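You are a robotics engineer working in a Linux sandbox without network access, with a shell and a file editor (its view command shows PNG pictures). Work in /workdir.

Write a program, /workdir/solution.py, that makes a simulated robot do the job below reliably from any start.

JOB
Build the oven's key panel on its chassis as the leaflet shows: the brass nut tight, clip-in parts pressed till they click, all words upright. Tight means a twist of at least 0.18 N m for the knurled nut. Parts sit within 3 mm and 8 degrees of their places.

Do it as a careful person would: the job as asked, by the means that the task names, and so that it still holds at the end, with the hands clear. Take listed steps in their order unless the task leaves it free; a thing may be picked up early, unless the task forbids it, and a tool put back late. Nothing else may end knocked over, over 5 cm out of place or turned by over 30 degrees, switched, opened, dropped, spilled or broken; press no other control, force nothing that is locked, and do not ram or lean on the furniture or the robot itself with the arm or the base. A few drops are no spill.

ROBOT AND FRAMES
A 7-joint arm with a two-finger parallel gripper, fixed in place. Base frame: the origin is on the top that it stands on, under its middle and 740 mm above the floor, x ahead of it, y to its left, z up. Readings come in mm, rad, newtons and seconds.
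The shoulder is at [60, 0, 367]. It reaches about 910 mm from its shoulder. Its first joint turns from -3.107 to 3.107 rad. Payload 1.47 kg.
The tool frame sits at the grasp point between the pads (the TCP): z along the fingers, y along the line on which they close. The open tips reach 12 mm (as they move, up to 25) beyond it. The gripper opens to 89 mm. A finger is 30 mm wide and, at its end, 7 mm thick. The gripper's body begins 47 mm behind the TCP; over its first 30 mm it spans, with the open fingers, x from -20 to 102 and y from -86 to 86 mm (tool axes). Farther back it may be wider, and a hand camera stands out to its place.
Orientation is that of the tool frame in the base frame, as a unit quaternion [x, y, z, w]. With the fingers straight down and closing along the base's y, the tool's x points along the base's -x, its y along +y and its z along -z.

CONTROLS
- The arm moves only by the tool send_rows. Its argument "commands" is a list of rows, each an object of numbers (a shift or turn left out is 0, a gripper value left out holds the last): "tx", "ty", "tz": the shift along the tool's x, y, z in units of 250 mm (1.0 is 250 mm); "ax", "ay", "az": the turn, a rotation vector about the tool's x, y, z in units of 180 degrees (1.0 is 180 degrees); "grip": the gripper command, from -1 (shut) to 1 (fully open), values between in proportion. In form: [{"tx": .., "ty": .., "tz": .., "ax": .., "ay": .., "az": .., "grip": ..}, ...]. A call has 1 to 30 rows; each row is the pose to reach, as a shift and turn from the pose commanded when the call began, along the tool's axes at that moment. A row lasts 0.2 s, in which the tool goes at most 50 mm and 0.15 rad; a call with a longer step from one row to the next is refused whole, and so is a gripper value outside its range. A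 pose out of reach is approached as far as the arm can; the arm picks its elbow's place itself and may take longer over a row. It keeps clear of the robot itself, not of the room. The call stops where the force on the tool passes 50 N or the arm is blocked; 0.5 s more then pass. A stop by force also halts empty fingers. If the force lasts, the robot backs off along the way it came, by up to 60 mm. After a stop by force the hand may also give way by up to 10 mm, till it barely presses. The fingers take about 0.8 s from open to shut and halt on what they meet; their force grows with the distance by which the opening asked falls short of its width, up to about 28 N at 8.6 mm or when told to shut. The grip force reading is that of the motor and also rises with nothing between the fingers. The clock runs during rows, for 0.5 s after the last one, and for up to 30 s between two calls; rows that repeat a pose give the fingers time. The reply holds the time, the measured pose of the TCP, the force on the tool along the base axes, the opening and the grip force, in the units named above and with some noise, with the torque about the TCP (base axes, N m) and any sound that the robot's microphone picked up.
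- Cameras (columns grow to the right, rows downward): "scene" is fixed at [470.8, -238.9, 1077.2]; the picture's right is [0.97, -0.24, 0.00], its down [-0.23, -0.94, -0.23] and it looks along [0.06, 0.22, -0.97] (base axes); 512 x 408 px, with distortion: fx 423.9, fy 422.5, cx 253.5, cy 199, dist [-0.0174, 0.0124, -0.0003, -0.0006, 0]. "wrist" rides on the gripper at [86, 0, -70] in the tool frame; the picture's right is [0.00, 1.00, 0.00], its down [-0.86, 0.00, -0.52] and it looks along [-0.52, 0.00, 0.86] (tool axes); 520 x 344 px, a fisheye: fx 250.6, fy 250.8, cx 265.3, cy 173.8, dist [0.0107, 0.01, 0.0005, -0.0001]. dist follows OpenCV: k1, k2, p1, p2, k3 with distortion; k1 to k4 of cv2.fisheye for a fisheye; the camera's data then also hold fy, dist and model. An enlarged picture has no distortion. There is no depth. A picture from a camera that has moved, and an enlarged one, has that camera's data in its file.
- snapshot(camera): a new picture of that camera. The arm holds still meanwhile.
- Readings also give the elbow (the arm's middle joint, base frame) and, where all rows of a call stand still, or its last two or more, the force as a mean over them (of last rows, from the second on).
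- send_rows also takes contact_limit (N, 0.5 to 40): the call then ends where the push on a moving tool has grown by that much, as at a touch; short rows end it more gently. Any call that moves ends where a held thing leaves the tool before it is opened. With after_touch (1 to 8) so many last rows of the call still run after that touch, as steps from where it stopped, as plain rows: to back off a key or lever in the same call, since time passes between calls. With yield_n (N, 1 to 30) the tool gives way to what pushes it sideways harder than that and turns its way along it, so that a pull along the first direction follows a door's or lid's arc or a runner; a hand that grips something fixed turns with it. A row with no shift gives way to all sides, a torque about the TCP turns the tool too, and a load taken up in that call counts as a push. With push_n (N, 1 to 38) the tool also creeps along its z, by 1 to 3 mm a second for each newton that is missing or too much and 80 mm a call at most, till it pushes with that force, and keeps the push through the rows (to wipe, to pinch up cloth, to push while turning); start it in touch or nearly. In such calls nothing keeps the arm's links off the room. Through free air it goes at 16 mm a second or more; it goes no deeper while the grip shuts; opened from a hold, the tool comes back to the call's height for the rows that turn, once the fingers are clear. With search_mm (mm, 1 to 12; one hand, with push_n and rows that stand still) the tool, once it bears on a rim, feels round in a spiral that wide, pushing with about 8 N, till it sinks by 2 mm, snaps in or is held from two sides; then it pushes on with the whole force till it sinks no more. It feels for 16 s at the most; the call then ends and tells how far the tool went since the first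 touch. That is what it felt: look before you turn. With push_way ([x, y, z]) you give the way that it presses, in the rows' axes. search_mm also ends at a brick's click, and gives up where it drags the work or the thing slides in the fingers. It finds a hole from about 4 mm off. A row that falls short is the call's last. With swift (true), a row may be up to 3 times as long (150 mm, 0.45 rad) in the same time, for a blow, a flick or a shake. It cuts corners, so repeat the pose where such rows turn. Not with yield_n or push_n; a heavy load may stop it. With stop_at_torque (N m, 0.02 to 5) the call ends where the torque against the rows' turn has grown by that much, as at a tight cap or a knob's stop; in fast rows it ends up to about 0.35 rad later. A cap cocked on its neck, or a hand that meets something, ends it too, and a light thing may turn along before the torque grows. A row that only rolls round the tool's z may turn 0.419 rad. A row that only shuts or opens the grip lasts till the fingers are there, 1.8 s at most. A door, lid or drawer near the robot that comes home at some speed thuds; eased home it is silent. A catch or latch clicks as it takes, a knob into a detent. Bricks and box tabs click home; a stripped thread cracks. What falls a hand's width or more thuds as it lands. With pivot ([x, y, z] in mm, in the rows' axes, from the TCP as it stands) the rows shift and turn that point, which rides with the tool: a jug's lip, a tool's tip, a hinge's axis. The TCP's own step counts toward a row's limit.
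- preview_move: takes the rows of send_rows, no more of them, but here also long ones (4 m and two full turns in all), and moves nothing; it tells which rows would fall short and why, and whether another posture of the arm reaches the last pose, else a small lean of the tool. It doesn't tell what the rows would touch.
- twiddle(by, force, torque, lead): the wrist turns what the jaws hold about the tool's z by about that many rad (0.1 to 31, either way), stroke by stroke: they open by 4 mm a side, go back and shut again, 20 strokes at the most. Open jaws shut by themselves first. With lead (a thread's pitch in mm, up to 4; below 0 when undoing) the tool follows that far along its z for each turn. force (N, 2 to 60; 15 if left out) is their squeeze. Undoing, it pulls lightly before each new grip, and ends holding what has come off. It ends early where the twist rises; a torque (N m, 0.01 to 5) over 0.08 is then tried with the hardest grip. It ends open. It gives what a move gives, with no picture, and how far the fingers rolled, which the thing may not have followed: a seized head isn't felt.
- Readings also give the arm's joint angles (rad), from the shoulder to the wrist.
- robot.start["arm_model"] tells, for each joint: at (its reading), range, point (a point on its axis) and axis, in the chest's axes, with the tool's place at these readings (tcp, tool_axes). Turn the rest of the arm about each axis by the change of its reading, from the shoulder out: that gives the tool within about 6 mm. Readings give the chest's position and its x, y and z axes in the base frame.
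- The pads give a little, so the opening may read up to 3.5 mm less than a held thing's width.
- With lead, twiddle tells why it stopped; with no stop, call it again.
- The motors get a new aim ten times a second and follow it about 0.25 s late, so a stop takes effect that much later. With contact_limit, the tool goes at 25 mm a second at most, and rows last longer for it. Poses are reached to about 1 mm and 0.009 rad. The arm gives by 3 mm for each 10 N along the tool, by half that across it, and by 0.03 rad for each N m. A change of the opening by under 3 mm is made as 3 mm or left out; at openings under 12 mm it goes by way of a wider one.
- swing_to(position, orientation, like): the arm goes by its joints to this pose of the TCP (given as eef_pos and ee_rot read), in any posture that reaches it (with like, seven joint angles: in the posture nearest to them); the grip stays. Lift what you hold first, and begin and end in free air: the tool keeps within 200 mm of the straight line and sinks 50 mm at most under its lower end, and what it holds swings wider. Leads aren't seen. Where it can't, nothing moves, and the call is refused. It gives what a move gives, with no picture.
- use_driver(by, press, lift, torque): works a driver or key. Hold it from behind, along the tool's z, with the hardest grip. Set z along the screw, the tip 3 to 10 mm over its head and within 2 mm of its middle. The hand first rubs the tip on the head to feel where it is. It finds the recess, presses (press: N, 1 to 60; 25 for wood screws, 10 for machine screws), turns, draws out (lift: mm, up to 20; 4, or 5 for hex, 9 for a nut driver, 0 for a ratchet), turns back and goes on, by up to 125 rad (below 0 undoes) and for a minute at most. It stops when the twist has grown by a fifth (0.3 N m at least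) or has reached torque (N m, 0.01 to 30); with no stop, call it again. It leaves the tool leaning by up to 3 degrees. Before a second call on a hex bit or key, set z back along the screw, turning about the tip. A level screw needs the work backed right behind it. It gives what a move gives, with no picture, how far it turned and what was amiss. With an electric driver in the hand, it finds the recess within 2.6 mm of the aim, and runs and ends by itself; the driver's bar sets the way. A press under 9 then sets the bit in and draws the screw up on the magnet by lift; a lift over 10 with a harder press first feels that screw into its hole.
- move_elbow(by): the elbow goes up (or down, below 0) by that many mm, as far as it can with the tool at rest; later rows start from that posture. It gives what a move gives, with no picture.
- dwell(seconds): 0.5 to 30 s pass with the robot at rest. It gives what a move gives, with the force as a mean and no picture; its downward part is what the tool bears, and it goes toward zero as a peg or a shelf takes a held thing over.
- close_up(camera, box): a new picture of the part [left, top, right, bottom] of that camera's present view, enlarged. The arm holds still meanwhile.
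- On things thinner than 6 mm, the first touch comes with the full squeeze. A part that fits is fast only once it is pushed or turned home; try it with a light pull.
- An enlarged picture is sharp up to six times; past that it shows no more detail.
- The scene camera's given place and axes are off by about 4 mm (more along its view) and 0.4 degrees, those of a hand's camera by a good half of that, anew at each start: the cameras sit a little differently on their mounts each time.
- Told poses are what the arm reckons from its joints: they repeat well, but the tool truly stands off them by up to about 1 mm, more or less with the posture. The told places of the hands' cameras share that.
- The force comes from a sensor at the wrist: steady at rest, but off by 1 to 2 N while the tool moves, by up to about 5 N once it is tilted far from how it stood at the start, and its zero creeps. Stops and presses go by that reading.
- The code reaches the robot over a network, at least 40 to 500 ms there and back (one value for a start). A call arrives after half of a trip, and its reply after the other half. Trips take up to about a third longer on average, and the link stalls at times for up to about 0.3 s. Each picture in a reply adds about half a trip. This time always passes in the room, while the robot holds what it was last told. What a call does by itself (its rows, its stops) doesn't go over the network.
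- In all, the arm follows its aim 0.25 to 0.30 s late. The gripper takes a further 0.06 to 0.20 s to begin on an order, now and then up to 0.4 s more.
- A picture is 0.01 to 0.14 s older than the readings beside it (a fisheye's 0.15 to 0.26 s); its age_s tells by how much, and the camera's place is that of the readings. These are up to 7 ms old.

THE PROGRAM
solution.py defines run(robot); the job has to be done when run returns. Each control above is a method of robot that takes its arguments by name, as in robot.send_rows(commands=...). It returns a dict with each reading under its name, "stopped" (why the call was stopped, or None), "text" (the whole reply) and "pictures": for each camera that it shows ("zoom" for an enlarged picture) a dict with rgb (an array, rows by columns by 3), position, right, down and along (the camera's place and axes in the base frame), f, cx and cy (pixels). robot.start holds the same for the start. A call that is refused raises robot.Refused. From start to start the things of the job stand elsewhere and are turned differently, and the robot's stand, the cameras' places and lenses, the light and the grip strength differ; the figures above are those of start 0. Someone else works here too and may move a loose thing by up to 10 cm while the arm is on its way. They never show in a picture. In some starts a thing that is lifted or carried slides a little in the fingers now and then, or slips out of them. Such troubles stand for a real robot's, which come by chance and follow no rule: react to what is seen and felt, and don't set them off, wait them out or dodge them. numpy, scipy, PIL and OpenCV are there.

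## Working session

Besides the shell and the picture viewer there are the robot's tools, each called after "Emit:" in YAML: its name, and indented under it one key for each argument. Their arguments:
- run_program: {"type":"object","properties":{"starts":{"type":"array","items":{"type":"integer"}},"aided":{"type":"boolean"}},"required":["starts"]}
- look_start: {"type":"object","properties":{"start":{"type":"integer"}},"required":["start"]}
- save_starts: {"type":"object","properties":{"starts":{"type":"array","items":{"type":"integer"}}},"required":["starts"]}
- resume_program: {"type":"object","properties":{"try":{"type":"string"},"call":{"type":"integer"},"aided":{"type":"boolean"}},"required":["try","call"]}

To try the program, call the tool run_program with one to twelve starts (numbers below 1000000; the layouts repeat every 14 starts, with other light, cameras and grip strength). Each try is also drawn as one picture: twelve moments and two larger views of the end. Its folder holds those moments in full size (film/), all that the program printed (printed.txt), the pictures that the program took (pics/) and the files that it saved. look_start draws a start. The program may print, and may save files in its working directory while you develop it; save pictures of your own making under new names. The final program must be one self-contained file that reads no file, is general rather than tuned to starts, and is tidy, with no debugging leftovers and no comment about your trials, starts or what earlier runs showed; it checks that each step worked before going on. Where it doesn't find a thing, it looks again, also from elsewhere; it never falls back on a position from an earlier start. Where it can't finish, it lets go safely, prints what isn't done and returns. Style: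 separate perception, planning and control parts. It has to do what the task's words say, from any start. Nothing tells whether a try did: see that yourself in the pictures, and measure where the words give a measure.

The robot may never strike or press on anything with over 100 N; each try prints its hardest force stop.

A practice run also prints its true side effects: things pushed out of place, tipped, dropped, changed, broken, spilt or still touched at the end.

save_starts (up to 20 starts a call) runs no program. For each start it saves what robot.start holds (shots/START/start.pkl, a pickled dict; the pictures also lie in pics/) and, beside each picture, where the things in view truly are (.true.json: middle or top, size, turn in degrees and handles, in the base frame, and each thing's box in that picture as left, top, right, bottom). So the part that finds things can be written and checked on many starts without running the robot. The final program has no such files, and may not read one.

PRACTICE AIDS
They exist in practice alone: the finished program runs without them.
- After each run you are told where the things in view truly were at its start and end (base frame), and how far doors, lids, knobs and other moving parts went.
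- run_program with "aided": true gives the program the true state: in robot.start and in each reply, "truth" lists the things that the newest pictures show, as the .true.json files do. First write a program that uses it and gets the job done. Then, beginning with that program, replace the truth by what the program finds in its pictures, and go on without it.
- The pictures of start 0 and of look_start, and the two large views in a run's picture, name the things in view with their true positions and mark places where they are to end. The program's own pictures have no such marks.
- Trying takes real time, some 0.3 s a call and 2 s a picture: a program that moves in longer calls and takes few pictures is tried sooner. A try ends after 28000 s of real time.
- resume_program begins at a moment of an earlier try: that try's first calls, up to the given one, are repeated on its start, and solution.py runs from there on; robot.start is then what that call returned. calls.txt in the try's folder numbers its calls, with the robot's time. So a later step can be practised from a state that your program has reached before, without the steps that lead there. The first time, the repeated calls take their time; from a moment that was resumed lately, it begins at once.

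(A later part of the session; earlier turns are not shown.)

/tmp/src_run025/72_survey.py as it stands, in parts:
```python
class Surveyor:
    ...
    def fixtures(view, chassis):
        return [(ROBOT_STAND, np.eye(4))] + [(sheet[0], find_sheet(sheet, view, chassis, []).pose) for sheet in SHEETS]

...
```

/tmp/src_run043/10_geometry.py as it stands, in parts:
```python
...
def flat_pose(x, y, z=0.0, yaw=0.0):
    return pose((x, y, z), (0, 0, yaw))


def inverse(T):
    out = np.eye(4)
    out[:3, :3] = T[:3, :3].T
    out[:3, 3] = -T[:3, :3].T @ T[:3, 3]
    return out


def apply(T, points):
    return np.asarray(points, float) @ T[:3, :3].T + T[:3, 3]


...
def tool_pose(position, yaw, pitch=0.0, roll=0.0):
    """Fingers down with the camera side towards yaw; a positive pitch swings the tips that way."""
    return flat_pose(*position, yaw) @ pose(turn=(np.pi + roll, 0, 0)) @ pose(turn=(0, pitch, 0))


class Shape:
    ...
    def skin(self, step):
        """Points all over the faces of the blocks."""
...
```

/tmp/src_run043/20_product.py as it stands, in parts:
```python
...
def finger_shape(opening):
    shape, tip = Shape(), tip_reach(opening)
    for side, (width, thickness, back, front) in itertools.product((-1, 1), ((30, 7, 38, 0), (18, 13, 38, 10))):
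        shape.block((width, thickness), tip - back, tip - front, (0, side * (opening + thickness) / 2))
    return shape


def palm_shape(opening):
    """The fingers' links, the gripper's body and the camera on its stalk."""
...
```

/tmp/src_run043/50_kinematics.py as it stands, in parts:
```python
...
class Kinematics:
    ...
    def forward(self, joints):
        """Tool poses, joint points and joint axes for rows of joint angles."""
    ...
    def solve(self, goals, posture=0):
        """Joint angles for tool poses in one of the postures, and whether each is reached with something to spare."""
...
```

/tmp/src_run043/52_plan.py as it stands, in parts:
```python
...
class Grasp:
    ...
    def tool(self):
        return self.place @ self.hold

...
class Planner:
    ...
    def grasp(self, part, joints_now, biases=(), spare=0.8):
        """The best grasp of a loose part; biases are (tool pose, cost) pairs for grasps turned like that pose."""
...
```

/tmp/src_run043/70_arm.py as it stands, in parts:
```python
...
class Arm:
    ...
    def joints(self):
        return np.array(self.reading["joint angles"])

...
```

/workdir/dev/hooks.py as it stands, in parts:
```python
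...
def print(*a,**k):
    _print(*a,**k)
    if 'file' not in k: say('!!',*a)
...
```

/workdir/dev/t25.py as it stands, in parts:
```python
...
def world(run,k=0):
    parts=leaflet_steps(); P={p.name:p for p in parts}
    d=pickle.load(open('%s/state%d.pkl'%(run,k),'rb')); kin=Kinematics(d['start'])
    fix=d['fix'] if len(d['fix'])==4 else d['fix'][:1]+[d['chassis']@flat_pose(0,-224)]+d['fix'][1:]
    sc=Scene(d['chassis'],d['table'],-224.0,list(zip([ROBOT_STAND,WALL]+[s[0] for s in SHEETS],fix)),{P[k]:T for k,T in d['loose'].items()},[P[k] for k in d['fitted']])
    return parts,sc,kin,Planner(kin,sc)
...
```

```bash
cd /workdir && sed -n 1,175p src/20_product.py && ls dev | tr '\n' ' ' && sed -n 1,60p dev/t44.py
```

```text
# =============================================================================
# Product data: the parts, the chassis and the leaflet's steps
# =============================================================================
# A part's frame has its origin in the middle of its underside and x the way its words read.
# The chassis' frame has its origin in the middle of the plate's top and y towards the display.

PLATE_HEIGHT, WOOD_SIZE = 24.0, (139.5, 278.5)
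THREAD_PITCH, NUT_TORQUE = 1.0, 0.25    # mm, and N m with a margin over the 0.18 asked for
DISPLAY_Y, KEYS_Y, WELLS_Y, OPEN_Y = 101.7, 33.67, -81.34, -114.37
BEEPER_AT, SHAFT_AT = (-34.0, -14.36), (0.0, -40.35)
KEY_PITCH = (26.0, 14.5)
UP_FACE = (0, 1)
KEY_PLACES = [(i * KEY_PITCH[0], j * KEY_PITCH[1]) for j in (1, -1) for i in (-1, 0, 1)]


@dataclass(eq=False)
class Body:
    """What parts of one build have in common."""
    size: tuple
    shape: Shape
    entry: float         # how far above home it can first meet something
    guided: float        # how far above home it is safely within its guides
    tips: float          # height of the finger tips over its underside while it is fitted
    round: bool = False
    deck: float = None   # height of the face that has its outline, if that is not its top
    head: tuple = None   # length and width of a block on that face, which the jaws may take instead
    web: tuple = None    # width of what is between two windows in its top, and the y of such pairs
    prod: tuple = None   # height and heading of the shut finger tips where they press on it
    coiled: bool = False
    either_end: bool = False    # it is the same upside down
    hollow: float = None        # depth of its hollow underside, whose floor has a bore

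    def __post_init__(self):
        self.deck, self.head = self.deck or self.size[2], self.head or self.size[:2]
        self.prod = self.prod or (self.size[2], -np.pi / 2)
        self.edged = self.deck < self.size[2]    # a board: its edges are too thin to stand on
        self.centre = UP * self.size[2] / 2
        self.flip = self.rolled((np.pi, 0, 0))
        self.solid = Shape().post(self.size[0] / 2, 0, self.size[2]) if self.round else self.shape

    def outline(self, grow=0.0, z=0.0, step=3.0):
        """Points round the body's footprint."""
        a, b = self.size[0] / 2 + grow, self.size[1] / 2 + grow
        if self.round:
            angles = np.linspace(0, 2 * np.pi, int(2 * np.pi * a / step) + 4, endpoint=False)
            return np.c_[a * np.cos(angles), a * np.sin(angles), 0 * angles + z]
        xs, ys = np.linspace(-a, a, int(2 * a / step) + 2), np.linspace(-b, b, int(2 * b / step) + 2)
        return np.array([(x, y, z) for x in xs for y in (-b, b)] + [(x, y, z) for x in (-a, a) for y in ys[1:-1]])

    def corners(self, grow=0.0):
        a, b = self.size[0] / 2 + grow, self.size[1] / 2 + grow
        return box_corners((-a, -b, 0), (a, b, self.size[2]))

    def skin(self):
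        """Points over the body's sides and underside."""
        rings = [self.outline(-inset, 0.0, 7.0) for inset in np.arange(0, self.size[1] / 2, 7.0)]
        return np.concatenate(rings + [self.outline(0.0, z, 7.0) for z in (self.size[2] / 2, self.size[2])])

    def rolled(self, turn):
        """A turn about the body's centre."""
        return pose(self.centre, turn) @ pose(-self.centre)

    def tidied(self, place):
        """Of the poses that look alike, the one that is most upright and, if the body is round, has its y level."""
        if self.either_end and place[2, 2] < 0:
            place = place @ self.flip
        return place @ flat_pose(0, 0, 0, np.arctan2(place[2, 1], place[2, 0])) if self.round else place

    def on_ground(self, turn):
        """The pose of the body, turned so, that touches the table with its centre over the origin."""
        place = pose(turn=turn_of(turn)) @ pose(-self.centre)
        return shifted(place, -apply(place, self.corners())[:, 2].min() * UP)

    def on_face(self, place):
        """The pose in which the body lies on the table on the face that looks down the most."""
        place = self.tidied(place)
        face = 2 if self.edged else np.argmax(np.abs(place[2, :3]))
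        lying = self.on_ground(turn_between(np.sign(place[2, face]) * place[:3, face], UP) @ place)
        return shifted(lying, apply(place, self.centre) * (1, 1, 0))


@dataclass(eq=False)
class Part:
    name: str
    body: Body
    colour: tuple              # red, green and blue, with the table's grey as one
    seat: tuple                # its origin on the chassis when it is home
    mark: np.ndarray = None    # what is printed on its top
    worded: bool = False
    joint: str = "clip"        # or "thread", or "rest" for a part that only lies on its place
    turn: float = 0.0          # heading of the hand on the chassis while a round part is fitted


MARK_SCALE = 4    # pixels of a mark to the mm


def stroke_mark(size, strokes, width, light=True):
    """A printed sign, drawn from strokes; rows run with y."""
    fine = 8 * MARK_SCALE
    image = np.zeros((size[1] * fine, size[0] * fine), np.uint8)
    lines = [np.round((np.array(stroke) + np.array(size) / 2) * fine).astype(np.int32) for stroke in strokes]
    cv2.polylines(image, lines, False, 255, int(width * fine))
    return cv2.resize(image, None, fx=1 / 8, fy=1 / 8, interpolation=cv2.INTER_AREA) * np.float32(1 if light else -1)


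def hole_mark(diameter):
    return stroke_mark((int(diameter) + 6,) * 2, [[(0, -0.05), (0, 0.05)]], diameter, light=False)


LETTERS = {
    "S": [[(1, .8), (.75, 1), (.25, 1), (0, .78), (.2, .56), (.8, .44), (1, .22), (.75, 0), (.25, 0), (0, .2)]],
    "T": [[(0, 1), (1, 1)], [(.5, 1), (.5, 0)]],
    "O": [[(0, .3), (0, .7), (.28, 1), (.72, 1), (1, .7), (1, .3), (.72, 0), (.28, 0), (0, .3)]],
    "P": [[(0, 0), (0, 1), (.75, 1), (1, .8), (1, .6), (.75, .4), (0, .4)]],
    "A": [[(0, 0), (.5, 1), (1, 0)], [(.15, .3), (.85, .3)]],
    "R": [[(0, 0), (0, 1), (.7, 1), (.92, .82), (.92, .62), (.7, .45), (0, .45)], [(.55, .45), (1, 0)]],
    "E": [[(1, 0), (0, 0), (0, 1), (1, 1)], [(0, .5), (.9, .5)]],
    "N": [[(0, 0), (0, 1), (1, 0), (1, 1)]],
}


def word_mark(word, spans, height):
    width = 0.19 * height
    strokes = [(left + width / 2, (width - height) / 2) + np.array(stroke) * (right - left - width, height - width)
               for letter, (left, right) in zip(word, spans) for stroke in LETTERS[letter]]
    return stroke_mark((int(spans[-1][1]) * 2 + 2, 10), strokes, width)


def cap_marks():
    """The signs on the six small caps, in the order of the key card."""
    around, along = np.linspace(0, 2 * np.pi, 25), np.linspace(-5.7, 5.7, 25)
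    circle = np.c_[np.cos(around), np.sin(around)]
    signs = [([[4.2 * circle[k], -4.2 * circle[k]] for k in (2, 6, 10)], True),
             ([np.c_[along, y - 0.7 * np.sin(along * 1.15)] for y in (-2.8, 0, 2.8)], True),
             ([[(-2.7, 4.2), (2.7, 4.2), (-2.7, -4.2), (2.7, -4.2), (-2.7, 4.2)]], False),
             ([[(-3.5, 0), (3.5, 0)]], False),
             ([radius * circle for radius in (4.4, 1.8, 1.0, 0.3)], True),
             ([[(-3.5, 0), (3.5, 0)], [(0, -3.5), (0, 3.5)]], True)]
    return [stroke_mark((15, 10), strokes, 1.1, light) for strokes, light in signs]


def washer_shape(radius, bore, height, chamfer):
    shape = Shape().turned([(bore + 1, 0), (radius - chamfer, 0), (radius, chamfer), (radius, height - chamfer),
                            (radius - chamfer, height), (bore + 1, height), (bore, height - 1),
                            (bore, 1), (bore + 1, 0)])
    shape.posts.pop()
    return shape


def peg_shape(radius, height, foot, head, **look):
    return Shape().turned([(0, 0), (radius - foot, 0), (radius, foot), (radius, height - head),
                           (radius - head, height), (0, height)], **look)


def spring_shape():
    shape = Shape().turned([(0, 0), (5.4, 0), (5.4, 13.5), (0, 13.5)], count=16)
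    return shape.circle(4.2, 13.5, UP_FACE, (-1, 0), count=16)


def key_shape(size):
    return Shape().box(size[:2], 0, size[2], bevel=0.5)


def display_board_shape():
    shape = Shape().box((66, 28), 6.9, 8.5, bevel=0.3)
    return shape.box((49.5, 18.8), 8.5, 16.4, bevel=0.3).box((50, 18), 0, 6.9, bevel=0.3)


def switch_board_shape():
    shape = Shape().box((72, 47), 6.9, 8.5, bevel=0.3).box((40, 18), 0, 6.9, bevel=0.3)
    for at in KEY_PLACES:
        shape.rim((10, 10), 12.5, 1, at, bevel=0.4, step=5).block((10, 10), 8.5, 12.5, at)
    return shape
38_old.py base.py ch.pkl cmp.py e1.py e10.py e11.py e12.py e13.py e14.py e15.py e16.py e17.py e18.py e19.py e2.py e20.py e3.py e4.py e5.py e6.py e7.py e8.py e9.py ed.py faces.pkl hooks.py hunts.pkl hunts_a.pkl lib.py m_ch.py m_p.py mkhunts.py moves.pkl rect.py resume.py scenes.pkl sounds.py src_014 src_018 src_036 sum.sh t1.py t10.py t11.py t12.py t13.py t14.py t15.py t16.py t17.py t18.py t19.py t2.py t20.py t21.py t22.py t23.py t24.py t25.py t26.py t27.py t28.py t29.py t3.py t30.py t31.py t32.py t33.py t34.py t35.py t36.py t37.py t38.py t39.py t4.py t40.py t41.py t42.py t43.py t44.py t45.py t46.py t47.py t48.py t49.py t5.py t50.py t51.py t52.py t53.py t54.py t55.py t56.py t57.py t58.py t59.py t6.py t60.py t61.py t62.py t63.py t64.py t65.py t66.py t67.py t68.py t69.py t7.py t70.py t71.py t72.py t73.py t74.py t75.py t76.py t77.py t78.py t8.py t9.py exec(open('/workdir/dev/t25.py').read().split("if __name__")[0])
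import multiprocessing as mp
runs=sorted(glob.glob('/workdir/runs/023_start*'))
def one(seed):
    rng=np.random.default_rng(seed); run=runs[seed%len(runs)]; k=int(rng.choice([0,3,4,6,7,8,9,11,13,14,15,16,17,18])); k=10 if k==3 else k
    parts,sc,kin,pl=world(run,k); part=parts[k]; sc.loose.pop(part,None); body=part.body
    while True:
        turn=[(np.pi/2,0,0),(-np.pi/2,0,0),(0,np.pi/2,0),(np.pi,0,0)][rng.integers(4)]
        if body.size[0]>40 : turn=(np.pi,0,0)
        xy=apply(sc.chassis,(rng.uniform(-200,260),rng.uniform(-170,130),0))*(1,1,0)
        place=shifted(body.on_face(body.on_ground(flat_pose(0,0,0,rng.uniform(0,6.3))@pose(turn=turn))),xy)
        if clearance(sc.things(part),apply(place,body.skin())[None],0.0,floor=False)[0]>8 and np.linalg.norm(xy[:2]-(60,0))<720: break
    sc.loose[part]=place; msg=[]; t=time.time(); job(pl,part,kin.solve(tool_pose((500,0,250),0))[0][0],msg)
    return '%d %s %s %s up %s %.0fs '%(seed,run[-2:],part.name,xy[:2].round(),place[2,:3].round(),time.time()-t)+' '.join(msg)
if __name__=='__main__':
    with mp.Pool(2) as P:
        for s in P.imap(one,eval(sys.argv[1])): print(s,flush=True)
```

```bash
cd /workdir && sed -n 175,298p src/20_product.py && cat src/39_scene.py
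```

```text
    return shape


def frame_shape():
    shape = Shape().box((88, 58), 0, 18, bevel=0.5).rim((82, 52), 0, -1, inward=True)
    for at in KEY_PLACES:
        shape.rim((20.8, 14.8), 18, 1, at, inward=True, bevel=0.3, step=5)
    return shape


def cover_shape():
    shape = Shape().box((84, 44), 0, 20, bevel=0.4).rim((78, 38), 0, -1, inward=True)
    return shape.rim((56.5, 24.4), 20, 1, inward=True, weight=2.0)


def chassis_shape():
    shape = Shape().box((95, 264), -11, 0.4, bevel=1.0, step=9, weight=0.3).block(WOOD_SIZE, -PLATE_HEIGHT, -11)
    shape.collar((56.7, 24.7), (50.5, 18.5), 0.6, 5.8, (0, DISPLAY_Y), tone=1, bevel=0.75)
    shape.collar((46.7, 24.7), (40.5, 18.5), 0.6, 5.8, (0, KEYS_Y), tone=1, bevel=0.75)
    for side in (-1, 1):
        for x, y, length in ((37.2, DISPLAY_Y, 37.2), (39.2, KEYS_Y, 51.2), (23.2, OPEN_Y, 19.3)):
            shape.box((3, length), 0.6, 5.8, (side * x, y), tone=1, bevel=1.06)
        for y in (-90, 90):
            shape.block((22, 25), -11, 2, (side * 58.6, y))
        shape.collar((38.65, 22.65), (32.5, 16.55), 0.6, 6.9, (side * 25, WELLS_Y), bevel=0.75)
        shape.turned([(0, 0.4), (3.05, 0.4), (3.05, 9.7), (1.85, 10.9), (0, 10.9)], (side * 12.5, OPEN_Y),
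                     tone=1, count=12)
    shape.turned([(7.22, 0.6), (9.45, 0.6), (10.35, 1.5), (10.35, 4), (9.45, 4.9), (8.12, 4.9), (7.22, 4),
                  (7.22, 1.8), (8, 0.6)], BEEPER_AT, tone=1)
    shape.turned([(0, 0.4), (5, 0.4), (5, 18), (3.4, 19.6), (3, 19.6), (3, 27.2), (1.8, 28.4), (0, 28.4)], SHAFT_AT,
                 count=16, weight=0.5)
    return shape


def leaflet_shape():
    """A leaning sheet's frame has its origin in the middle of its foot and y up the sheet."""
    shape = Shape().rim((421, 298), 0, 1, (0, 149), step=12).block((421, 298), -100, 0, (0, 149))
    for x, y0 in ((-202, 8), (-101, 95), (1, 8), (103, 95), (204, 8)):
        shape.edge((x, y0, 0), (x, 270, 0), UP, (1, 0, 0), step=15, weight=0.5)
    return shape.rim((34, 67), 0, 1, (104, 46), step=6)


def card_shape():
    shape = Shape().rim((201, 201), 0, 1, (0, 100), step=12).block((201, 201), -100, 0, (0, 100))
    return shape.rim((178, 160), 0, 1, (0, 88), step=10).rim((164, 76), 0, 1, (0, 99), step=10, weight=0.5)


CHASSIS = chassis_shape()
SHEET_LEAN = pose(turn=(np.radians(60), 0, 0))
# Each sheet's shape, and where it may stand: a middle in the chassis' frame, a distance and an angle.
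SHEETS = [(leaflet_shape(), (0, 230), 200, 20), (card_shape(), (350, 230), 210, 50)]
# The robot's own stand: a round foot, a plate that overhangs it, and the arm's column.
ROBOT_STAND = Shape().post(110, 0, 70).block((400, 346), 68, 102, (-59, 43)).post(72, 100, 440, (60, 0))
WALL = Shape().block((2400, 100), -30, 1200, (0, 740))    # behind the table; its origin is on the table's front edge


def leaflet_steps():
    """The parts in the order in which the leaflet has them fitted."""
    gold, green, slate = (1.05, 0.78, 0.24), (0.30, 0.68, 0.38), (0.46, 0.50, 0.58)
    beeper = Body((14, 14, 13), peg_shape(7, 13.3, 0.8, 0.6).circle(1.4, 13.3, UP_FACE, UP_FACE, count=8, weight=3),
                  5, 3.3, 6.5, round=True)
    switch_board = Body((72, 47, 12.5), switch_board_shape(), 6, 4.3, 2.5, deck=8.5, prod=(8.5, 0.0))
    display_board = Body((66, 28, 16.4), display_board_shape(), 6, 4.3, 2.5, deck=8.5, head=(49.5, 18.8))
    ring = Body((46, 46, 7.6), washer_shape(23.1, 5.35, 7.6, 0.85), 23, 1.5, 1.8, round=True)
    spring = Body((11, 11, 14), spring_shape(), 11, 1.5, 7, round=True, coiled=True, either_end=True)
    nut = Body((25.5, 25.5, 9), washer_shape(12.65, 5.26, 9.2, 0.8), 16, 8.5, 2.0, round=True)
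    frame = Body((88, 58, 18), frame_shape(), 12, 4.3, 6, web=(31.2, (-KEY_PITCH[1], KEY_PITCH[1])))
    cover = Body((84, 44, 20), cover_shape(), 14, 4.3, 9)
    cap = Body((20, 14, 16), key_shape((20, 14, 16)), 6, 4.9, 10)
    key = Body((32, 16, 17), key_shape((32, 16, 17)), 7, 5.4, 9.5)
    bar = Body((56, 26, 18), key_shape((56, 26, 18)), 14, 4.3, 9)
    knob = Body((36, 36, 21), peg_shape(18.1, 21.3, 0.8, 0.1).circle(14.4, 0, (0, -1), (-1, 0)),
                19, 6.3, 8, round=True, hollow=9.5)
    caps = {"blue": (0.38, 0.70, 1.08), "orange": (1.33, 0.74, 0.27), "yellow": (1.36, 1.16, 0.33),
            "white": (1.33, 1.33, 1.28), "purple": (0.78, 0.52, 0.93), "black": (0.27, 0.27, 0.27)}
    colon = stroke_mark((4, 14), [[(0, y - 0.1), (0, y + 0.1)] for y in (1.2, -4.45)], 2.0)
    start = word_mark("START", [(-12.5, -8), (-7.6, -3.1), (-3.2, 1.8), (2.6, 7.4), (7.8, 12.3)], 5.4)
    stop = word_mark("STOP", [(-12.4, -7), (-6.4, -1), (-0.7, 5.8), (6.7, 12)], 6.4)
    opens = word_mark("OPEN", [(-14.8, -7.4), (-6.1, -0.1), (1.1, 7.1), (8.3, 14.7)], 7.4)
    return [
        Part("beeper", beeper, gold, (*BEEPER_AT, 0), hole_mark(2.8)),
        Part("switch board", switch_board, green, (0, KEYS_Y, 0)),
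        Part("display board", display_board, green, (0, DISPLAY_Y, 0), colon, worded=True),
        Part("scale ring", ring, (1.3, 1.3, 1.3), (*SHAFT_AT, 0), joint="rest", turn=np.radians(-75)),
        Part("left spring", spring, (0.7, 0.7, 0.7), (-12.5, OPEN_Y, 0), joint="rest"),
        Part("right spring", spring, (0.7, 0.7, 0.7), (12.5, OPEN_Y, 0), joint="rest"),
        Part("knurled nut", nut, gold, (*SHAFT_AT, 7.6), joint="thread"),
        Part("key frame", frame, slate, (0, KEYS_Y, 0)),
        Part("display cover", cover, slate, (0, DISPLAY_Y, 0)),
        *[Part(f"{name} cap", cap, colour, (x, KEYS_Y + y, 12), mark)
          for (name, colour), (x, y), mark in zip(caps.items(), KEY_PLACES, cap_marks())],
        Part("START key", key, (0.36, 0.88, 0.45), (25, WELLS_Y, 0), start, worded=True),
        Part("STOP key", key, (1.12, 0.33, 0.30), (-25, WELLS_Y, 0), stop, worded=True),
        Part("OPEN key", bar, slate, (0, OPEN_Y, 0), opens, worded=True),
        Part("timer knob", knob, (0.3, 0.3, 0.3), (*SHAFT_AT, 8.7)),
    ]


# The hand, in the tool frame.

FULL_OPENING = 89.0
RELEASE = 4.5    # how much the jaws open to let a fitted part go


def tip_reach(opening):
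    """How far the finger tips stand beyond the TCP; the fingers swing on links as they shut."""
    return np.sqrt(55.0 ** 2 - (opening / 2 - 9.0) ** 2) - 30.0


def finger_shape(opening):
    shape, tip = Shape(), tip_reach(opening)
    for side, (width, thickness, back, front) in itertools.product((-1, 1), ((30, 7, 38, 0), (18, 13, 38, 10))):
        shape.block((width, thickness), tip - back, tip - front, (0, side * (opening + thickness) / 2))
    return shape


def palm_shape(opening):
    """The fingers' links, the gripper's body and the camera on its stalk."""
    shape, tip = Shape(), tip_reach(opening)
    for side, (thickness, back, front) in itertools.product((-1, 1), ((22, 50, 38), (35, 62, 50))):
        shape.block((34, thickness), tip - back, tip - front, (0, side * (opening + thickness) / 2))
    shape.block((34, 106 + 0.76 * opening), -95, tip - 62).block((40, 112), -77, -47).block((60, 116), -105, -77)
    shape.block((76, 116), -200, -105).block((38, 48), -138, -85, (-39, 0))
    return shape.block((40, 30), -98, -57, (90, 0)).block((50, 14), -130, -85, (55, 0))


@dataclass
class Scene:
    """What is known of the bench."""
    chassis: np.ndarray
    table: np.ndarray                              # its colour
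    edge: float                                    # its front edge, as a y of the chassis' frame
    fixtures: list                                 # (shape, pose) of what is never moved
    loose: dict = field(default_factory=dict)      # poses of the parts on the table
    fitted: list = field(default_factory=list)     # the parts on the chassis

    def things(self, but=None, fixtures=True):
        parts = {**self.loose, **{part: self.seat(part) for part in self.fitted}}
        return ([(CHASSIS, self.chassis)] + self.fixtures * fixtures
                + [(part.body.solid, place) for part, place in parts.items() if part is not but])

    def neighbours(self, part, within):
        """The loose parts that stand near a loose part, the nearest first."""
        points = apply(self.loose[part], part.body.skin())
        gaps = {other: other.body.solid.gap(apply(inverse(place), points)).min()
                for other, place in self.loose.items() if other is not part}
        return sorted((other for other in gaps if gaps[other] < within), key=gaps.get)

    def from_edge(self, points):
        """How far points lie inside the table's front edge."""
        return apply(inverse(self.chassis), points)[..., 1] - self.edge

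    def assembly(self):
        """The chassis and the parts on it as one shape."""
        shape = Shape().add(CHASSIS, (0, 0, 0))
        for part in self.fitted:
            shape.add(part.body.shape, part.seat)
        return shape

    def seat(self, part):
        return self.chassis @ flat_pose(*part.seat, part.turn)

    def over_seat(self, part, place):
        """How far a part at a pose is above its home, if it is over its place and the right way round; else None."""
        body, offset = part.body, inverse(self.seat(part)) @ part.body.tidied(place)
        turn = 0.0 if body.round else wrap(yaw_of(offset), np.pi * (1 + part.worded))
        x, y, z = apply(offset, body.centre) - body.centre
        return z if offset[2, 2] > 0.98 and abs(turn) < 0.12 and np.hypot(x, y) < 2.8 and z > -2.5 else None

    def in_guides(self, part):
        """Whether a loose part is on its place and needs a push at the most."""
        height = self.over_seat(part, self.loose[part])
        return height is not None and height < (part.body.guided + 0.5 if part.joint == "clip" else 2.0)

    def mark_fitted(self, part):
        del self.loose[part]
        self.fitted.append(part)
```

```bash
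cd /workdir && cat dev/t25.py | head -60; cat dev/t47.py; ls runs | tail -30 | tr '\n' ' '; cat dev/hooks.py
```

```text
exec(open('/workdir/dev/lib.py').read())
import time
def world(run,k=0):
    parts=leaflet_steps(); P={p.name:p for p in parts}
    d=pickle.load(open('%s/state%d.pkl'%(run,k),'rb')); kin=Kinematics(d['start'])
    fix=d['fix'] if len(d['fix'])==4 else d['fix'][:1]+[d['chassis']@flat_pose(0,-224)]+d['fix'][1:]
    sc=Scene(d['chassis'],d['table'],-224.0,list(zip([ROBOT_STAND,WALL]+[s[0] for s in SHEETS],fix)),{P[k]:T for k,T in d['loose'].items()},[P[k] for k in d['fitted']])
    return parts,sc,kin,Planner(kin,sc)
def do_carry(pl,part,g,goal,msg):
    t=time.time(); start=shifted(g.place,15*UP); j=pl.kinematics.follow((start@g.hold)[None],g.joints[None])[0][0]
    path=pl.carry(part,g,j,start,goal)
    if path is None:
        msg.append('second'); start=backed(start@g.hold,75)@inverse(g.hold); j=pl.kinematics.follow((start@g.hold)[None],g.joints[None])[0][0]
        path=pl.carry(part,g,j,start,goal)
    if path is None: msg.append('NO PATH %.1fs'%(time.time()-t)); return pl.reachable([goal@g.hold])[0][0]
    A=pl.kinematics.trace(path,j)
    msg.append('%d rows %.0fmm top %.0f q2 %.1f q4 %.1f %.1fs'%(len(path),np.linalg.norm(np.diff(path[:,:2,3],axis=0),axis=1).sum(),(path@inverse(g.hold))[:,2,3].max(),A[-1,2],A[-1,4],time.time()-t))
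    return A[-1]
def job(pl,part,j,msg):
    sc=pl.scene
    for _ in range(5):
        t=time.time(); g=pl.grasp(part,j)
        if g is None: msg.append('NO GRASP'); return j
        msg.append('| %s c%.1f p%.0f %.1fs'%('D' if g.direct else 'I',g.cost,np.degrees(np.arcsin(g.tool[2,0])),time.time()-t)); sc.loose.pop(part)
        if g.direct: return do_carry(pl,part,g,shifted(sc.seat(part),(part.body.entry+9)*UP),msg)
        t=time.time(); st=shifted(g.place,15*UP); spot=pl.rest_spot(part,g,pl.kinematics.follow((st@g.hold)[None],g.joints[None])[0][0],st,[])
        if spot is None: msg.append('NO SPOT'); return j
        msg.append('spot %.1fs p%.0f'%(time.time()-t,np.degrees(np.arcsin((g.landing[0]@g.hold)[2,0]))))
        j=do_carry(pl,part,g,shifted(spot@g.landing[0],30*UP),msg); sc.loose[part]=spot@g.landing[1]
    msg.append('LOOP'); return j
if __name__=='__main__':
  for run in sorted(glob.glob('/workdir/runs/'+sys.argv[1])):
    parts,sc,kin,pl=world(run); j=kin.solve(tool_pose((500,0,250),0))[0][0]; print(run[-7:])
    for part in parts:
        if part not in sc.loose: continue
        msg=[]; at=sc.loose[part][:2,3].round(); j=job(pl,part,j,msg); sc.loose.pop(part,None); sc.fitted.append(part)
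        s=' '.join(msg)
        if len(sys.argv)>2 or 'NO' in s or 'LOOP' in s or 'second' in s: print('  ',part.name,at,s,flush=True)
import sys
A=sys.argv[1:]; sys.argv=sys.argv[:1]; __name__='x'
exec(open('/workdir/dev/t25.py').read())
parts,sc,kin,pl=world('/workdir/runs/028_start24'); P={p.name:p for p in parts}; j=kin.solve(tool_pose((500,0,250),0))[0][0]
sc.fixtures=sc.fixtures[:1]
for name in A[0].split(','):
    part=P[name]
    for r in eval(A[1]):
        row=''
        for yaw in ([0] if part.body.round else range(0,180,10)):
            sc.loose={part:flat_pose(60+r,0,0,np.radians(yaw))}; g=pl.grasp(part,j)
            row+='  . ' if g is None else '%3d '%g.cost
        print('%-14s %d %s'%(name,r,row),flush=True)
040_start96 040_start98 041_start130 041_start131 041_start132 041_start133 041_start134 041_start135 041_start136 041_start137 041_start138 041_start139 041_start140 041_start141 042_start130 042_start134 042_start135 042_start136 043_start142 043_start143 043_start144 043_start145 043_start146 043_start147 043_start148 043_start149 043_start150 043_start151 043_start152 043_start153 
# ---- dev hooks ----
import pickle,time,sys,functools
np.set_printoptions(precision=2,suppress=True,linewidth=200)
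_tr=open('trace.txt','w')
def say(*a): print(*a,file=_tr,flush=True)
_print=print
def print(*a,**k):
    _print(*a,**k)
    if 'file' not in k: say('!!',*a)
LOG=[]; VERB=[True]; NCALL=[0]; START=[None]; CUR={}
_SKIP=('time','eef_pos','ee_rot','wrist_force','ft_torque','opening','grasp_force','joint angles','elbow','chest position','chest axes',"joints allow a turn about the tool's z of",'mean force','truth')
def _where():
    f=sys._getframe(2); names=[]; part=None
    while f:
        n=f.f_code.co_name
        if n not in('call','_logged','move','look','w','advance','searches','<module>','run','build','fit','_run','<genexpr>','leg') and f.f_globals is globals():
            names.append(n)
            if part is None and isinstance(f.f_locals.get('part'),Part) and n not in('<listcomp>',): part=f.f_locals['part']
        f=f.f_back
    return '/'.join(names[:2][::-1]),part
_call=Arm.call
def _logged(self,control,**a):
    NCALL[0]+=1; tag,part=_where()
    try: r=_call(self,control,**a)
    except Setback as e:
        say('%3d REFUSED %s %s'%(NCALL[0],tag,e)); raise
    if r.get('pictures'):
        p=list(r['pictures'].values())[0]
        LOG.append(dict(n=NCALL[0],pic=p,tool=self.tool,o=self.opening,truth=r.get('truth'),corr=self.correction.copy(),tag=tag+' '+(part.name if part else '')))
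        if 'scene' in CUR and CUR['scene']: s=CUR['scene']; LOG[-1].update(chassis=s.chassis,loose={p.name:T for p,T in s.loose.items()},fitted=[p.name for p in s.fitted],table=s.table,edge=s.edge,fix=[T for _,T in s.fixtures])
        say('%3d %s #%d %s'%(NCALL[0],control,len(LOG)-1,LOG[-1]['tag']))
    elif 'eef_pos' in r:
        extra=[l[:200] for l in r['text'].split('\n') if l.split(':')[0] not in _SKIP and 'changed by as much as was asked' not in l]
        say('%3d %-9s %s t=%.1f p=%s F=%s T=%s o=%.1f g=%.0f %s%s'%(NCALL[0],control,tag,r['time'],r['eef_pos'],r['wrist_force'],r['ft_torque'],r['opening'],r['grasp_force'],'STOP ' if r['stopped'] else '',extra or ''))
    return r
Arm.call=_logged
def after(owner,name,note):
    f=getattr(owner,name) if owner else globals()[name]
    @functools.wraps(f)
    def w(*a,**k):
        r=f(*a,**k); note(r,*a); return r
    setattr(owner,name,w) if owner else globals().__setitem__(name,w)
def before(owner,name,note):
    f=getattr(owner,name)
    @functools.wraps(f)
    def w(*a,**k):
        note(*a); return f(*a,**k)
    setattr(owner,name,w)
def _caller(): 
    f=sys._getframe(3)
    return f.f_code.co_name,f.f_locals
after(None,'sight_standing',lambda r,kin,view,guess,*a: say('  sight',kin[0].name,'' if r.part is kin[0] else 'IS '+r.part.name,'q %.2f'%r.quality,r.legible,r.pose[:2,3]-guess[:2,3],'%.1f'%np.degrees(wrap(yaw_of(r.pose)-yaw_of(guess))),'at',r.pose[:3,3]))
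after(None,'has_slid',lambda r,*a: r and say('  SLID'))
def _refined(r,shape,views,guess,*a):
    name,loc=_caller()
    if name=='line_up': say('  base %.2f %.2f'%(r.score,r.seen),(r.pose@inverse(guess)@loc['seat']-loc['seat'])[:3,3])
    if name in('confirm','is_home'): say('  done %.2f %.2f'%(r.score,r.seen),(r.pose-guess)[:3,3],np.degrees(turn_of(inverse(guess)@r.pose)))
after(None,'refine',_refined)
before(Fitter,'close_on',lambda f,part,g: say('grasp',part.name,'direct',g.direct,'cost %.1f'%g.cost,'open',g.opening,g.joints))
def _pressed(r,arm,force=None):
    f=CUR.get('fitter')
    if f and f.grasp and 'part' in CUR: say('  >> %s'%('press %d'%force if np.ndim(force)==0 else 'touch'),(arm.tool@inverse(f.grasp.hold))[:3,3]-f.scene.seat(CUR['part'])[:3,3],arm.force,arm.heard)
after(Arm,'press',_pressed); after(Arm,'feel',_pressed)
def _fit(f,part):
    CUR.update(fitter=f,part=part); s=f.scene; k=len(s.fitted)
    pickle.dump(dict(chassis=s.chassis,table=s.table,fix=[T for _,T in s.fixtures],loose={p.name:T for p,T in s.loose.items()},fitted=[p.name for p in s.fitted],corr=f.arm.correction,start=START[0],n=NCALL[0]),open('state%d.pkl'%k,'wb')); say('== state',k,part.name,'call',NCALL[0])
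before(Fitter,'fit',_fit)
def _bench(r,sv): CUR['scene']=sv.scene; say('corr',sv.arm.correction[:3,3],np.degrees(turn_of(sv.arm.correction)),'chassis',sv.scene.chassis[:3,3],np.degrees(turn_of(sv.scene.chassis)))
after(Surveyor,'find_bench',_bench)
after(Surveyor,'survey',lambda r,sv,*a: say('survey: missing',[p.name for p in sv.parts if p not in sv.scene.loose and p not in sv.scene.fitted]))
after(Surveyor,'look_for',lambda r,sv,part,*a: say('look_for',part.name,sv.scene.loose[part][:3,3],'up',sv.scene.loose[part][2,:3],r))
def _hunted(r,part,views,point,reach,scene):
    LOG[-1].update(hunt=dict(part=part.name,n=len(views),point=point,reach=reach,pose=r.pose,q=r.quality))
    say('  hunt',part.name,len(views),'at',point,'q %.2f'%r.quality,r.legible,'centre',apply(r.pose,part.body.centre),'up',r.pose[2,:3])
after(None,'find_fallen',_hunted)
after(Planner,'carry',lambda r,pl,part,g,j,s,goal,*a: _caller()[0] in('rest_spot','far_spot') or say('  carry',None if r is None else (len(r),'%.0f mm'%np.linalg.norm(np.diff(r[:,:2,3],axis=0),axis=1).sum(),'top %.0f'%(r@inverse(g.hold))[:,2,3].max()),j))
def dump():
    for e in LOG:
        p=e['pic']
        if 'rgb' in p: e['pic']=dict({k:v for k,v in p.items() if k!='rgb'},png=cv2.imencode('.png',np.asarray(p['rgb']))[1])
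    pickle.dump(LOG,open('log.pkl','wb'))
def restore(robot,path):
    parts=leaflet_steps(); P={p.name:p for p in parts}
    d=pickle.load(open(path,'rb')); now=robot.start; robot.start=d['start']; START[0]=d['start']; arm=Arm(robot); arm.reading=now; arm.aim=arm.tool; arm.correction=d['corr']; NCALL[0]=d['n']
    sv=Surveyor(arm,parts); sv.scene=Scene(d['chassis'],d['table'],-224.0,list(zip([ROBOT_STAND,WALL]+[s[0] for s in SHEETS],d['fix'])),{P[k]:T for k,T in d['loose'].items()},[P[k] for k in d['fitted']]); sv.planner=Planner(arm.kinematics,sv.scene); CUR['scene']=sv.scene
    return arm,sv,P
_run=run
def run(robot):
    START[0]=dict(robot.start)
    try: experiment(robot) if 'experiment' in globals() else _run(robot)
    finally: dump()
```

```bash
cd /workdir && export OMP_NUM_THREADS=1 && cat > dev/t79.py <<'E'
import sys
A=sys.argv[1:]; sys.argv=sys.argv[:1]; __name__='x'
exec(open('/workdir/dev/t25.py').read())
parts,sc,kin,pl=world('/workdir/runs/028_start24'); P={p.name:p for p in parts}; j=kin.solve(tool_pose((500,0,250),0))[0][0]
tools,pts,axes=kin.forward(j[None]); pts=pts[0]
L=lambda v:np.linalg.norm(v)
print(pts.round(1),kin.limits.round(2)); print('upper',L(pts[3]-pts[1]),'fore',L(pts[5]-pts[3]),'wrist->tcp in tool',(inverse(tools[0])@np.r_[pts[5],1]).round(1))
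sc.fixtures=sc.fixtures[:1]
for part in parts:
    if part.name in('right spring','orange cap','yellow cap','white cap','purple cap','black cap','STOP key'): continue
    lo,hi=800,920
    while hi-lo>2:
        r=(lo+hi)/2; sc.loose={part:flat_pose(60+r,0,0,0)}; g=pl.grasp(part,j)
        if g is None: hi=r
        else: lo=r; G=g
    print('%-14s %.0f pitch %.0f tcp %s'%(part.name,lo,np.degrees(np.arcsin(G.tool[2,0])),G.tool[:3,3].round(1)),G.joints.round(2),flush=True)
# farthest tcp by pitch
for pitch in (45,53,58,62,65,68,72,76,80):
    for z in (15,25):
        rs=np.arange(780,920,1.0); goals=np.array([tool_pose((60+r,0,z),0,np.radians(pitch)) for r in rs])
        out=[]
        for po in (0,5):
            q,w=kin.solve(goals,po); out.append(rs[w].max() if w.any() else None)
        print(pitch,z,out,'palm low',apply(goals[0],palm_shape(50).skin(10.))[:,2].min().round(1),'finger low',apply(goals[0],finger_shape(50).skin(3.))[:,2].min().round(1))
E
time python3 dev/t79.py
```

```text
[[ 60.   -0.  366.9]
 [ 60.   -0.  366.9]
 [ 60.5  -0.  659.9]
 [113.   -0.  659.9]
 [424.    0.  496.8]
 [424.    0.  496.8]
 [500.    0.  399.8]] [[-3.05  3.05]
 [-2.02  2.06]
 [-3.05  3.05]
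 [-0.05  3.16]
 [-3.05  3.05]
 [-1.66  3.11]
 [-3.05  3.05]]
upper 297.73491244964003 fore 351.13131407843196 wrist->tcp in tool [ -76.    -0.  -246.8    1. ]
beeper         851 pitch 62 tcp [894.1   4.4  27. ] [ 0.66  1.58 -0.98  1.4   0.   -0.4   1.23]
switch board   868 pitch 62 tcp [894.3   2.5  26.1] [ 0.65  1.58 -0.98  1.4   0.   -0.4   1.23]
display board  871 pitch 62 tcp [896.3   2.8  31.1] [ 0.72  1.6  -1.05  1.37  0.   -0.22  1.44]
scale ring     843 pitch 53 tcp [895.6   0.   27.9] [ 0.    1.22 -0.    1.39  0.   -0.4   0.  ]
left spring    851 pitch 53 tcp [895.1   0.   29. ] [ 0.    1.22 -0.    1.4   0.   -0.4   0.  ]
knurled nut    849 pitch 62 tcp [894.3   3.9  26.9] [ 0.65  1.58 -0.98  1.4   0.   -0.4   1.23]
key frame      864 pitch 53 tcp [895.1   0.   30.8] [ 0.    1.21 -0.    1.4   0.   -0.4   0.  ]
display cover  868 pitch 53 tcp [896.9   0.   35.1] [ 0.    1.2  -0.    1.4   0.   -0.39  0.  ]
blue cap       854 pitch 53 tcp [895.2   0.   29. ] [ 0.    1.22 -0.    1.4   0.   -0.4   0.  ]
START key      860 pitch 62 tcp [895.6   1.3  30. ] [ 0.72  1.61 -1.05  1.37  0.   -0.22  1.44]
OPEN key       869 pitch 53 tcp [897.3   0.   35.9] [ 0.    1.2  -0.    1.4   0.   -0.39  0.  ]
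timer knob     854 pitch 53 tcp [896.    0.   28.6] [ 0.    1.22 -0.    1.39  0.   -0.4   0.  ]
45 15 [np.float64(829.0), np.float64(829.0)] palm low 13.9 finger low -11.6
45 25 [np.float64(833.0), np.float64(833.0)] palm low 23.9 finger low -1.6
53 15 [None, np.float64(830.0)] palm low 10.7 finger low -10.6
53 25 [np.float64(818.0), np.float64(834.0)] palm low 20.7 finger low -0.6
58 15 [None, np.float64(826.0)] palm low 8.7 finger low -9.7
58 25 [None, np.float64(831.0)] palm low 18.7 finger low 0.3
62 15 [None, np.float64(821.0)] palm low 3.7 finger low -8.9
62 25 [None, np.float64(826.0)] palm low 13.7 finger low 1.1
65 15 [None, np.float64(816.0)] palm low -1.6 finger low -8.2
65 25 [None, np.float64(822.0)] palm low 8.4 finger low 1.8
68 15 [None, None] palm low -6.9 finger low -7.4
68 25 [None, None] palm low 3.1 finger low 2.6
72 15 [None, None] palm low -13.9 finger low -6.3
72 25 [None, None] palm low -3.9 finger low 3.7
76 15 [None, None] palm low -20.7 finger low -5.0
76 25 [None, None] palm low -10.7 finger low 5.0
80 15 [None, None] palm low -27.4 finger low -3.7
80 25 [None, None] palm low -17.4 finger low 6.3
real	5m41.972s
user	5m33.389s
sys	0m0.246s
```

```bash
cd /workdir && cmp <(cat src/*.py) solution.py && echo same && ls runs/043_start142 runs/043_start142/film | head -40 && ls runs/043_start142/pics | tail -4 && python3 - <<'E'
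import glob,cv2,numpy as np
ims=[]
for s in range(142,154):
    im=cv2.imread(f'/workdir/runs/043_start{s}/film.png'); h,w=im.shape[:2]
    p=sorted(glob.glob(f'/workdir/runs/043_start{s}/film/*'))
    if s==142: print(im.shape,[ (q.split('/')[-1],cv2.imread(q).shape) for q in p if q.endswith(('png','jpg'))])
E
```

```text
same
runs/043_start142:
calls.txt
film
film.png
pics
printed.txt
solution.py

runs/043_start142/film:
00_0s.png
01_24s.png
02_85s.png
03_111s.png
04_156s.png
05_195s.png
06_285s.png
07_358s.png
08_609s.png
09_754s.png
10_984s.png
11_1040s.png
562_zoom.json
562_zoom.png
572_zoom.json
572_zoom.png
(1000, 1280, 3) [('00_0s.png', (400, 640, 3)), ('01_24s.png', (400, 640, 3)), ('02_85s.png', (400, 640, 3)), ('03_111s.png', (400, 640, 3)), ('04_156s.png', (400, 640, 3)), ('05_195s.png', (400, 640, 3)), ('06_285s.png', (400, 640, 3)), ('07_358s.png', (400, 640, 3)), ('08_609s.png', (400, 640, 3)), ('09_754s.png', (400, 640, 3)), ('10_984s.png', (400, 640, 3)), ('11_1040s.png', (400, 640, 3))]
```

```bash
cd /workdir && python3 - <<'E'
import glob,cv2,numpy as np
for name,starts in (('a',(142,143,144,145,146,147)),('b',(148,149,150,152,153))):
    ims=[]
    for s in starts:
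        im=cv2.imread(f'/workdir/runs/043_start{s}/film.png')[600:1000,640:1280].copy()
        cv2.putText(im,str(s),(8,390),0,0.9,(255,255,255),2); ims.append(im)
    while len(ims)%2: ims.append(np.zeros_like(ims[0]))
    cv2.imwrite(f'v/end_{name}.png',np.vstack([np.hstack(ims[i:i+2]) for i in range(0,len(ims),2)]))
ims=[]
for s in (142,143,144,145,146,147,148,149,150,152,153):
    p=sorted(glob.glob(f'/workdir/runs/043_start{s}/film/*.png'))[-1]
    ims.append(cv2.imread(p))
E
```

```text
(no output)
```

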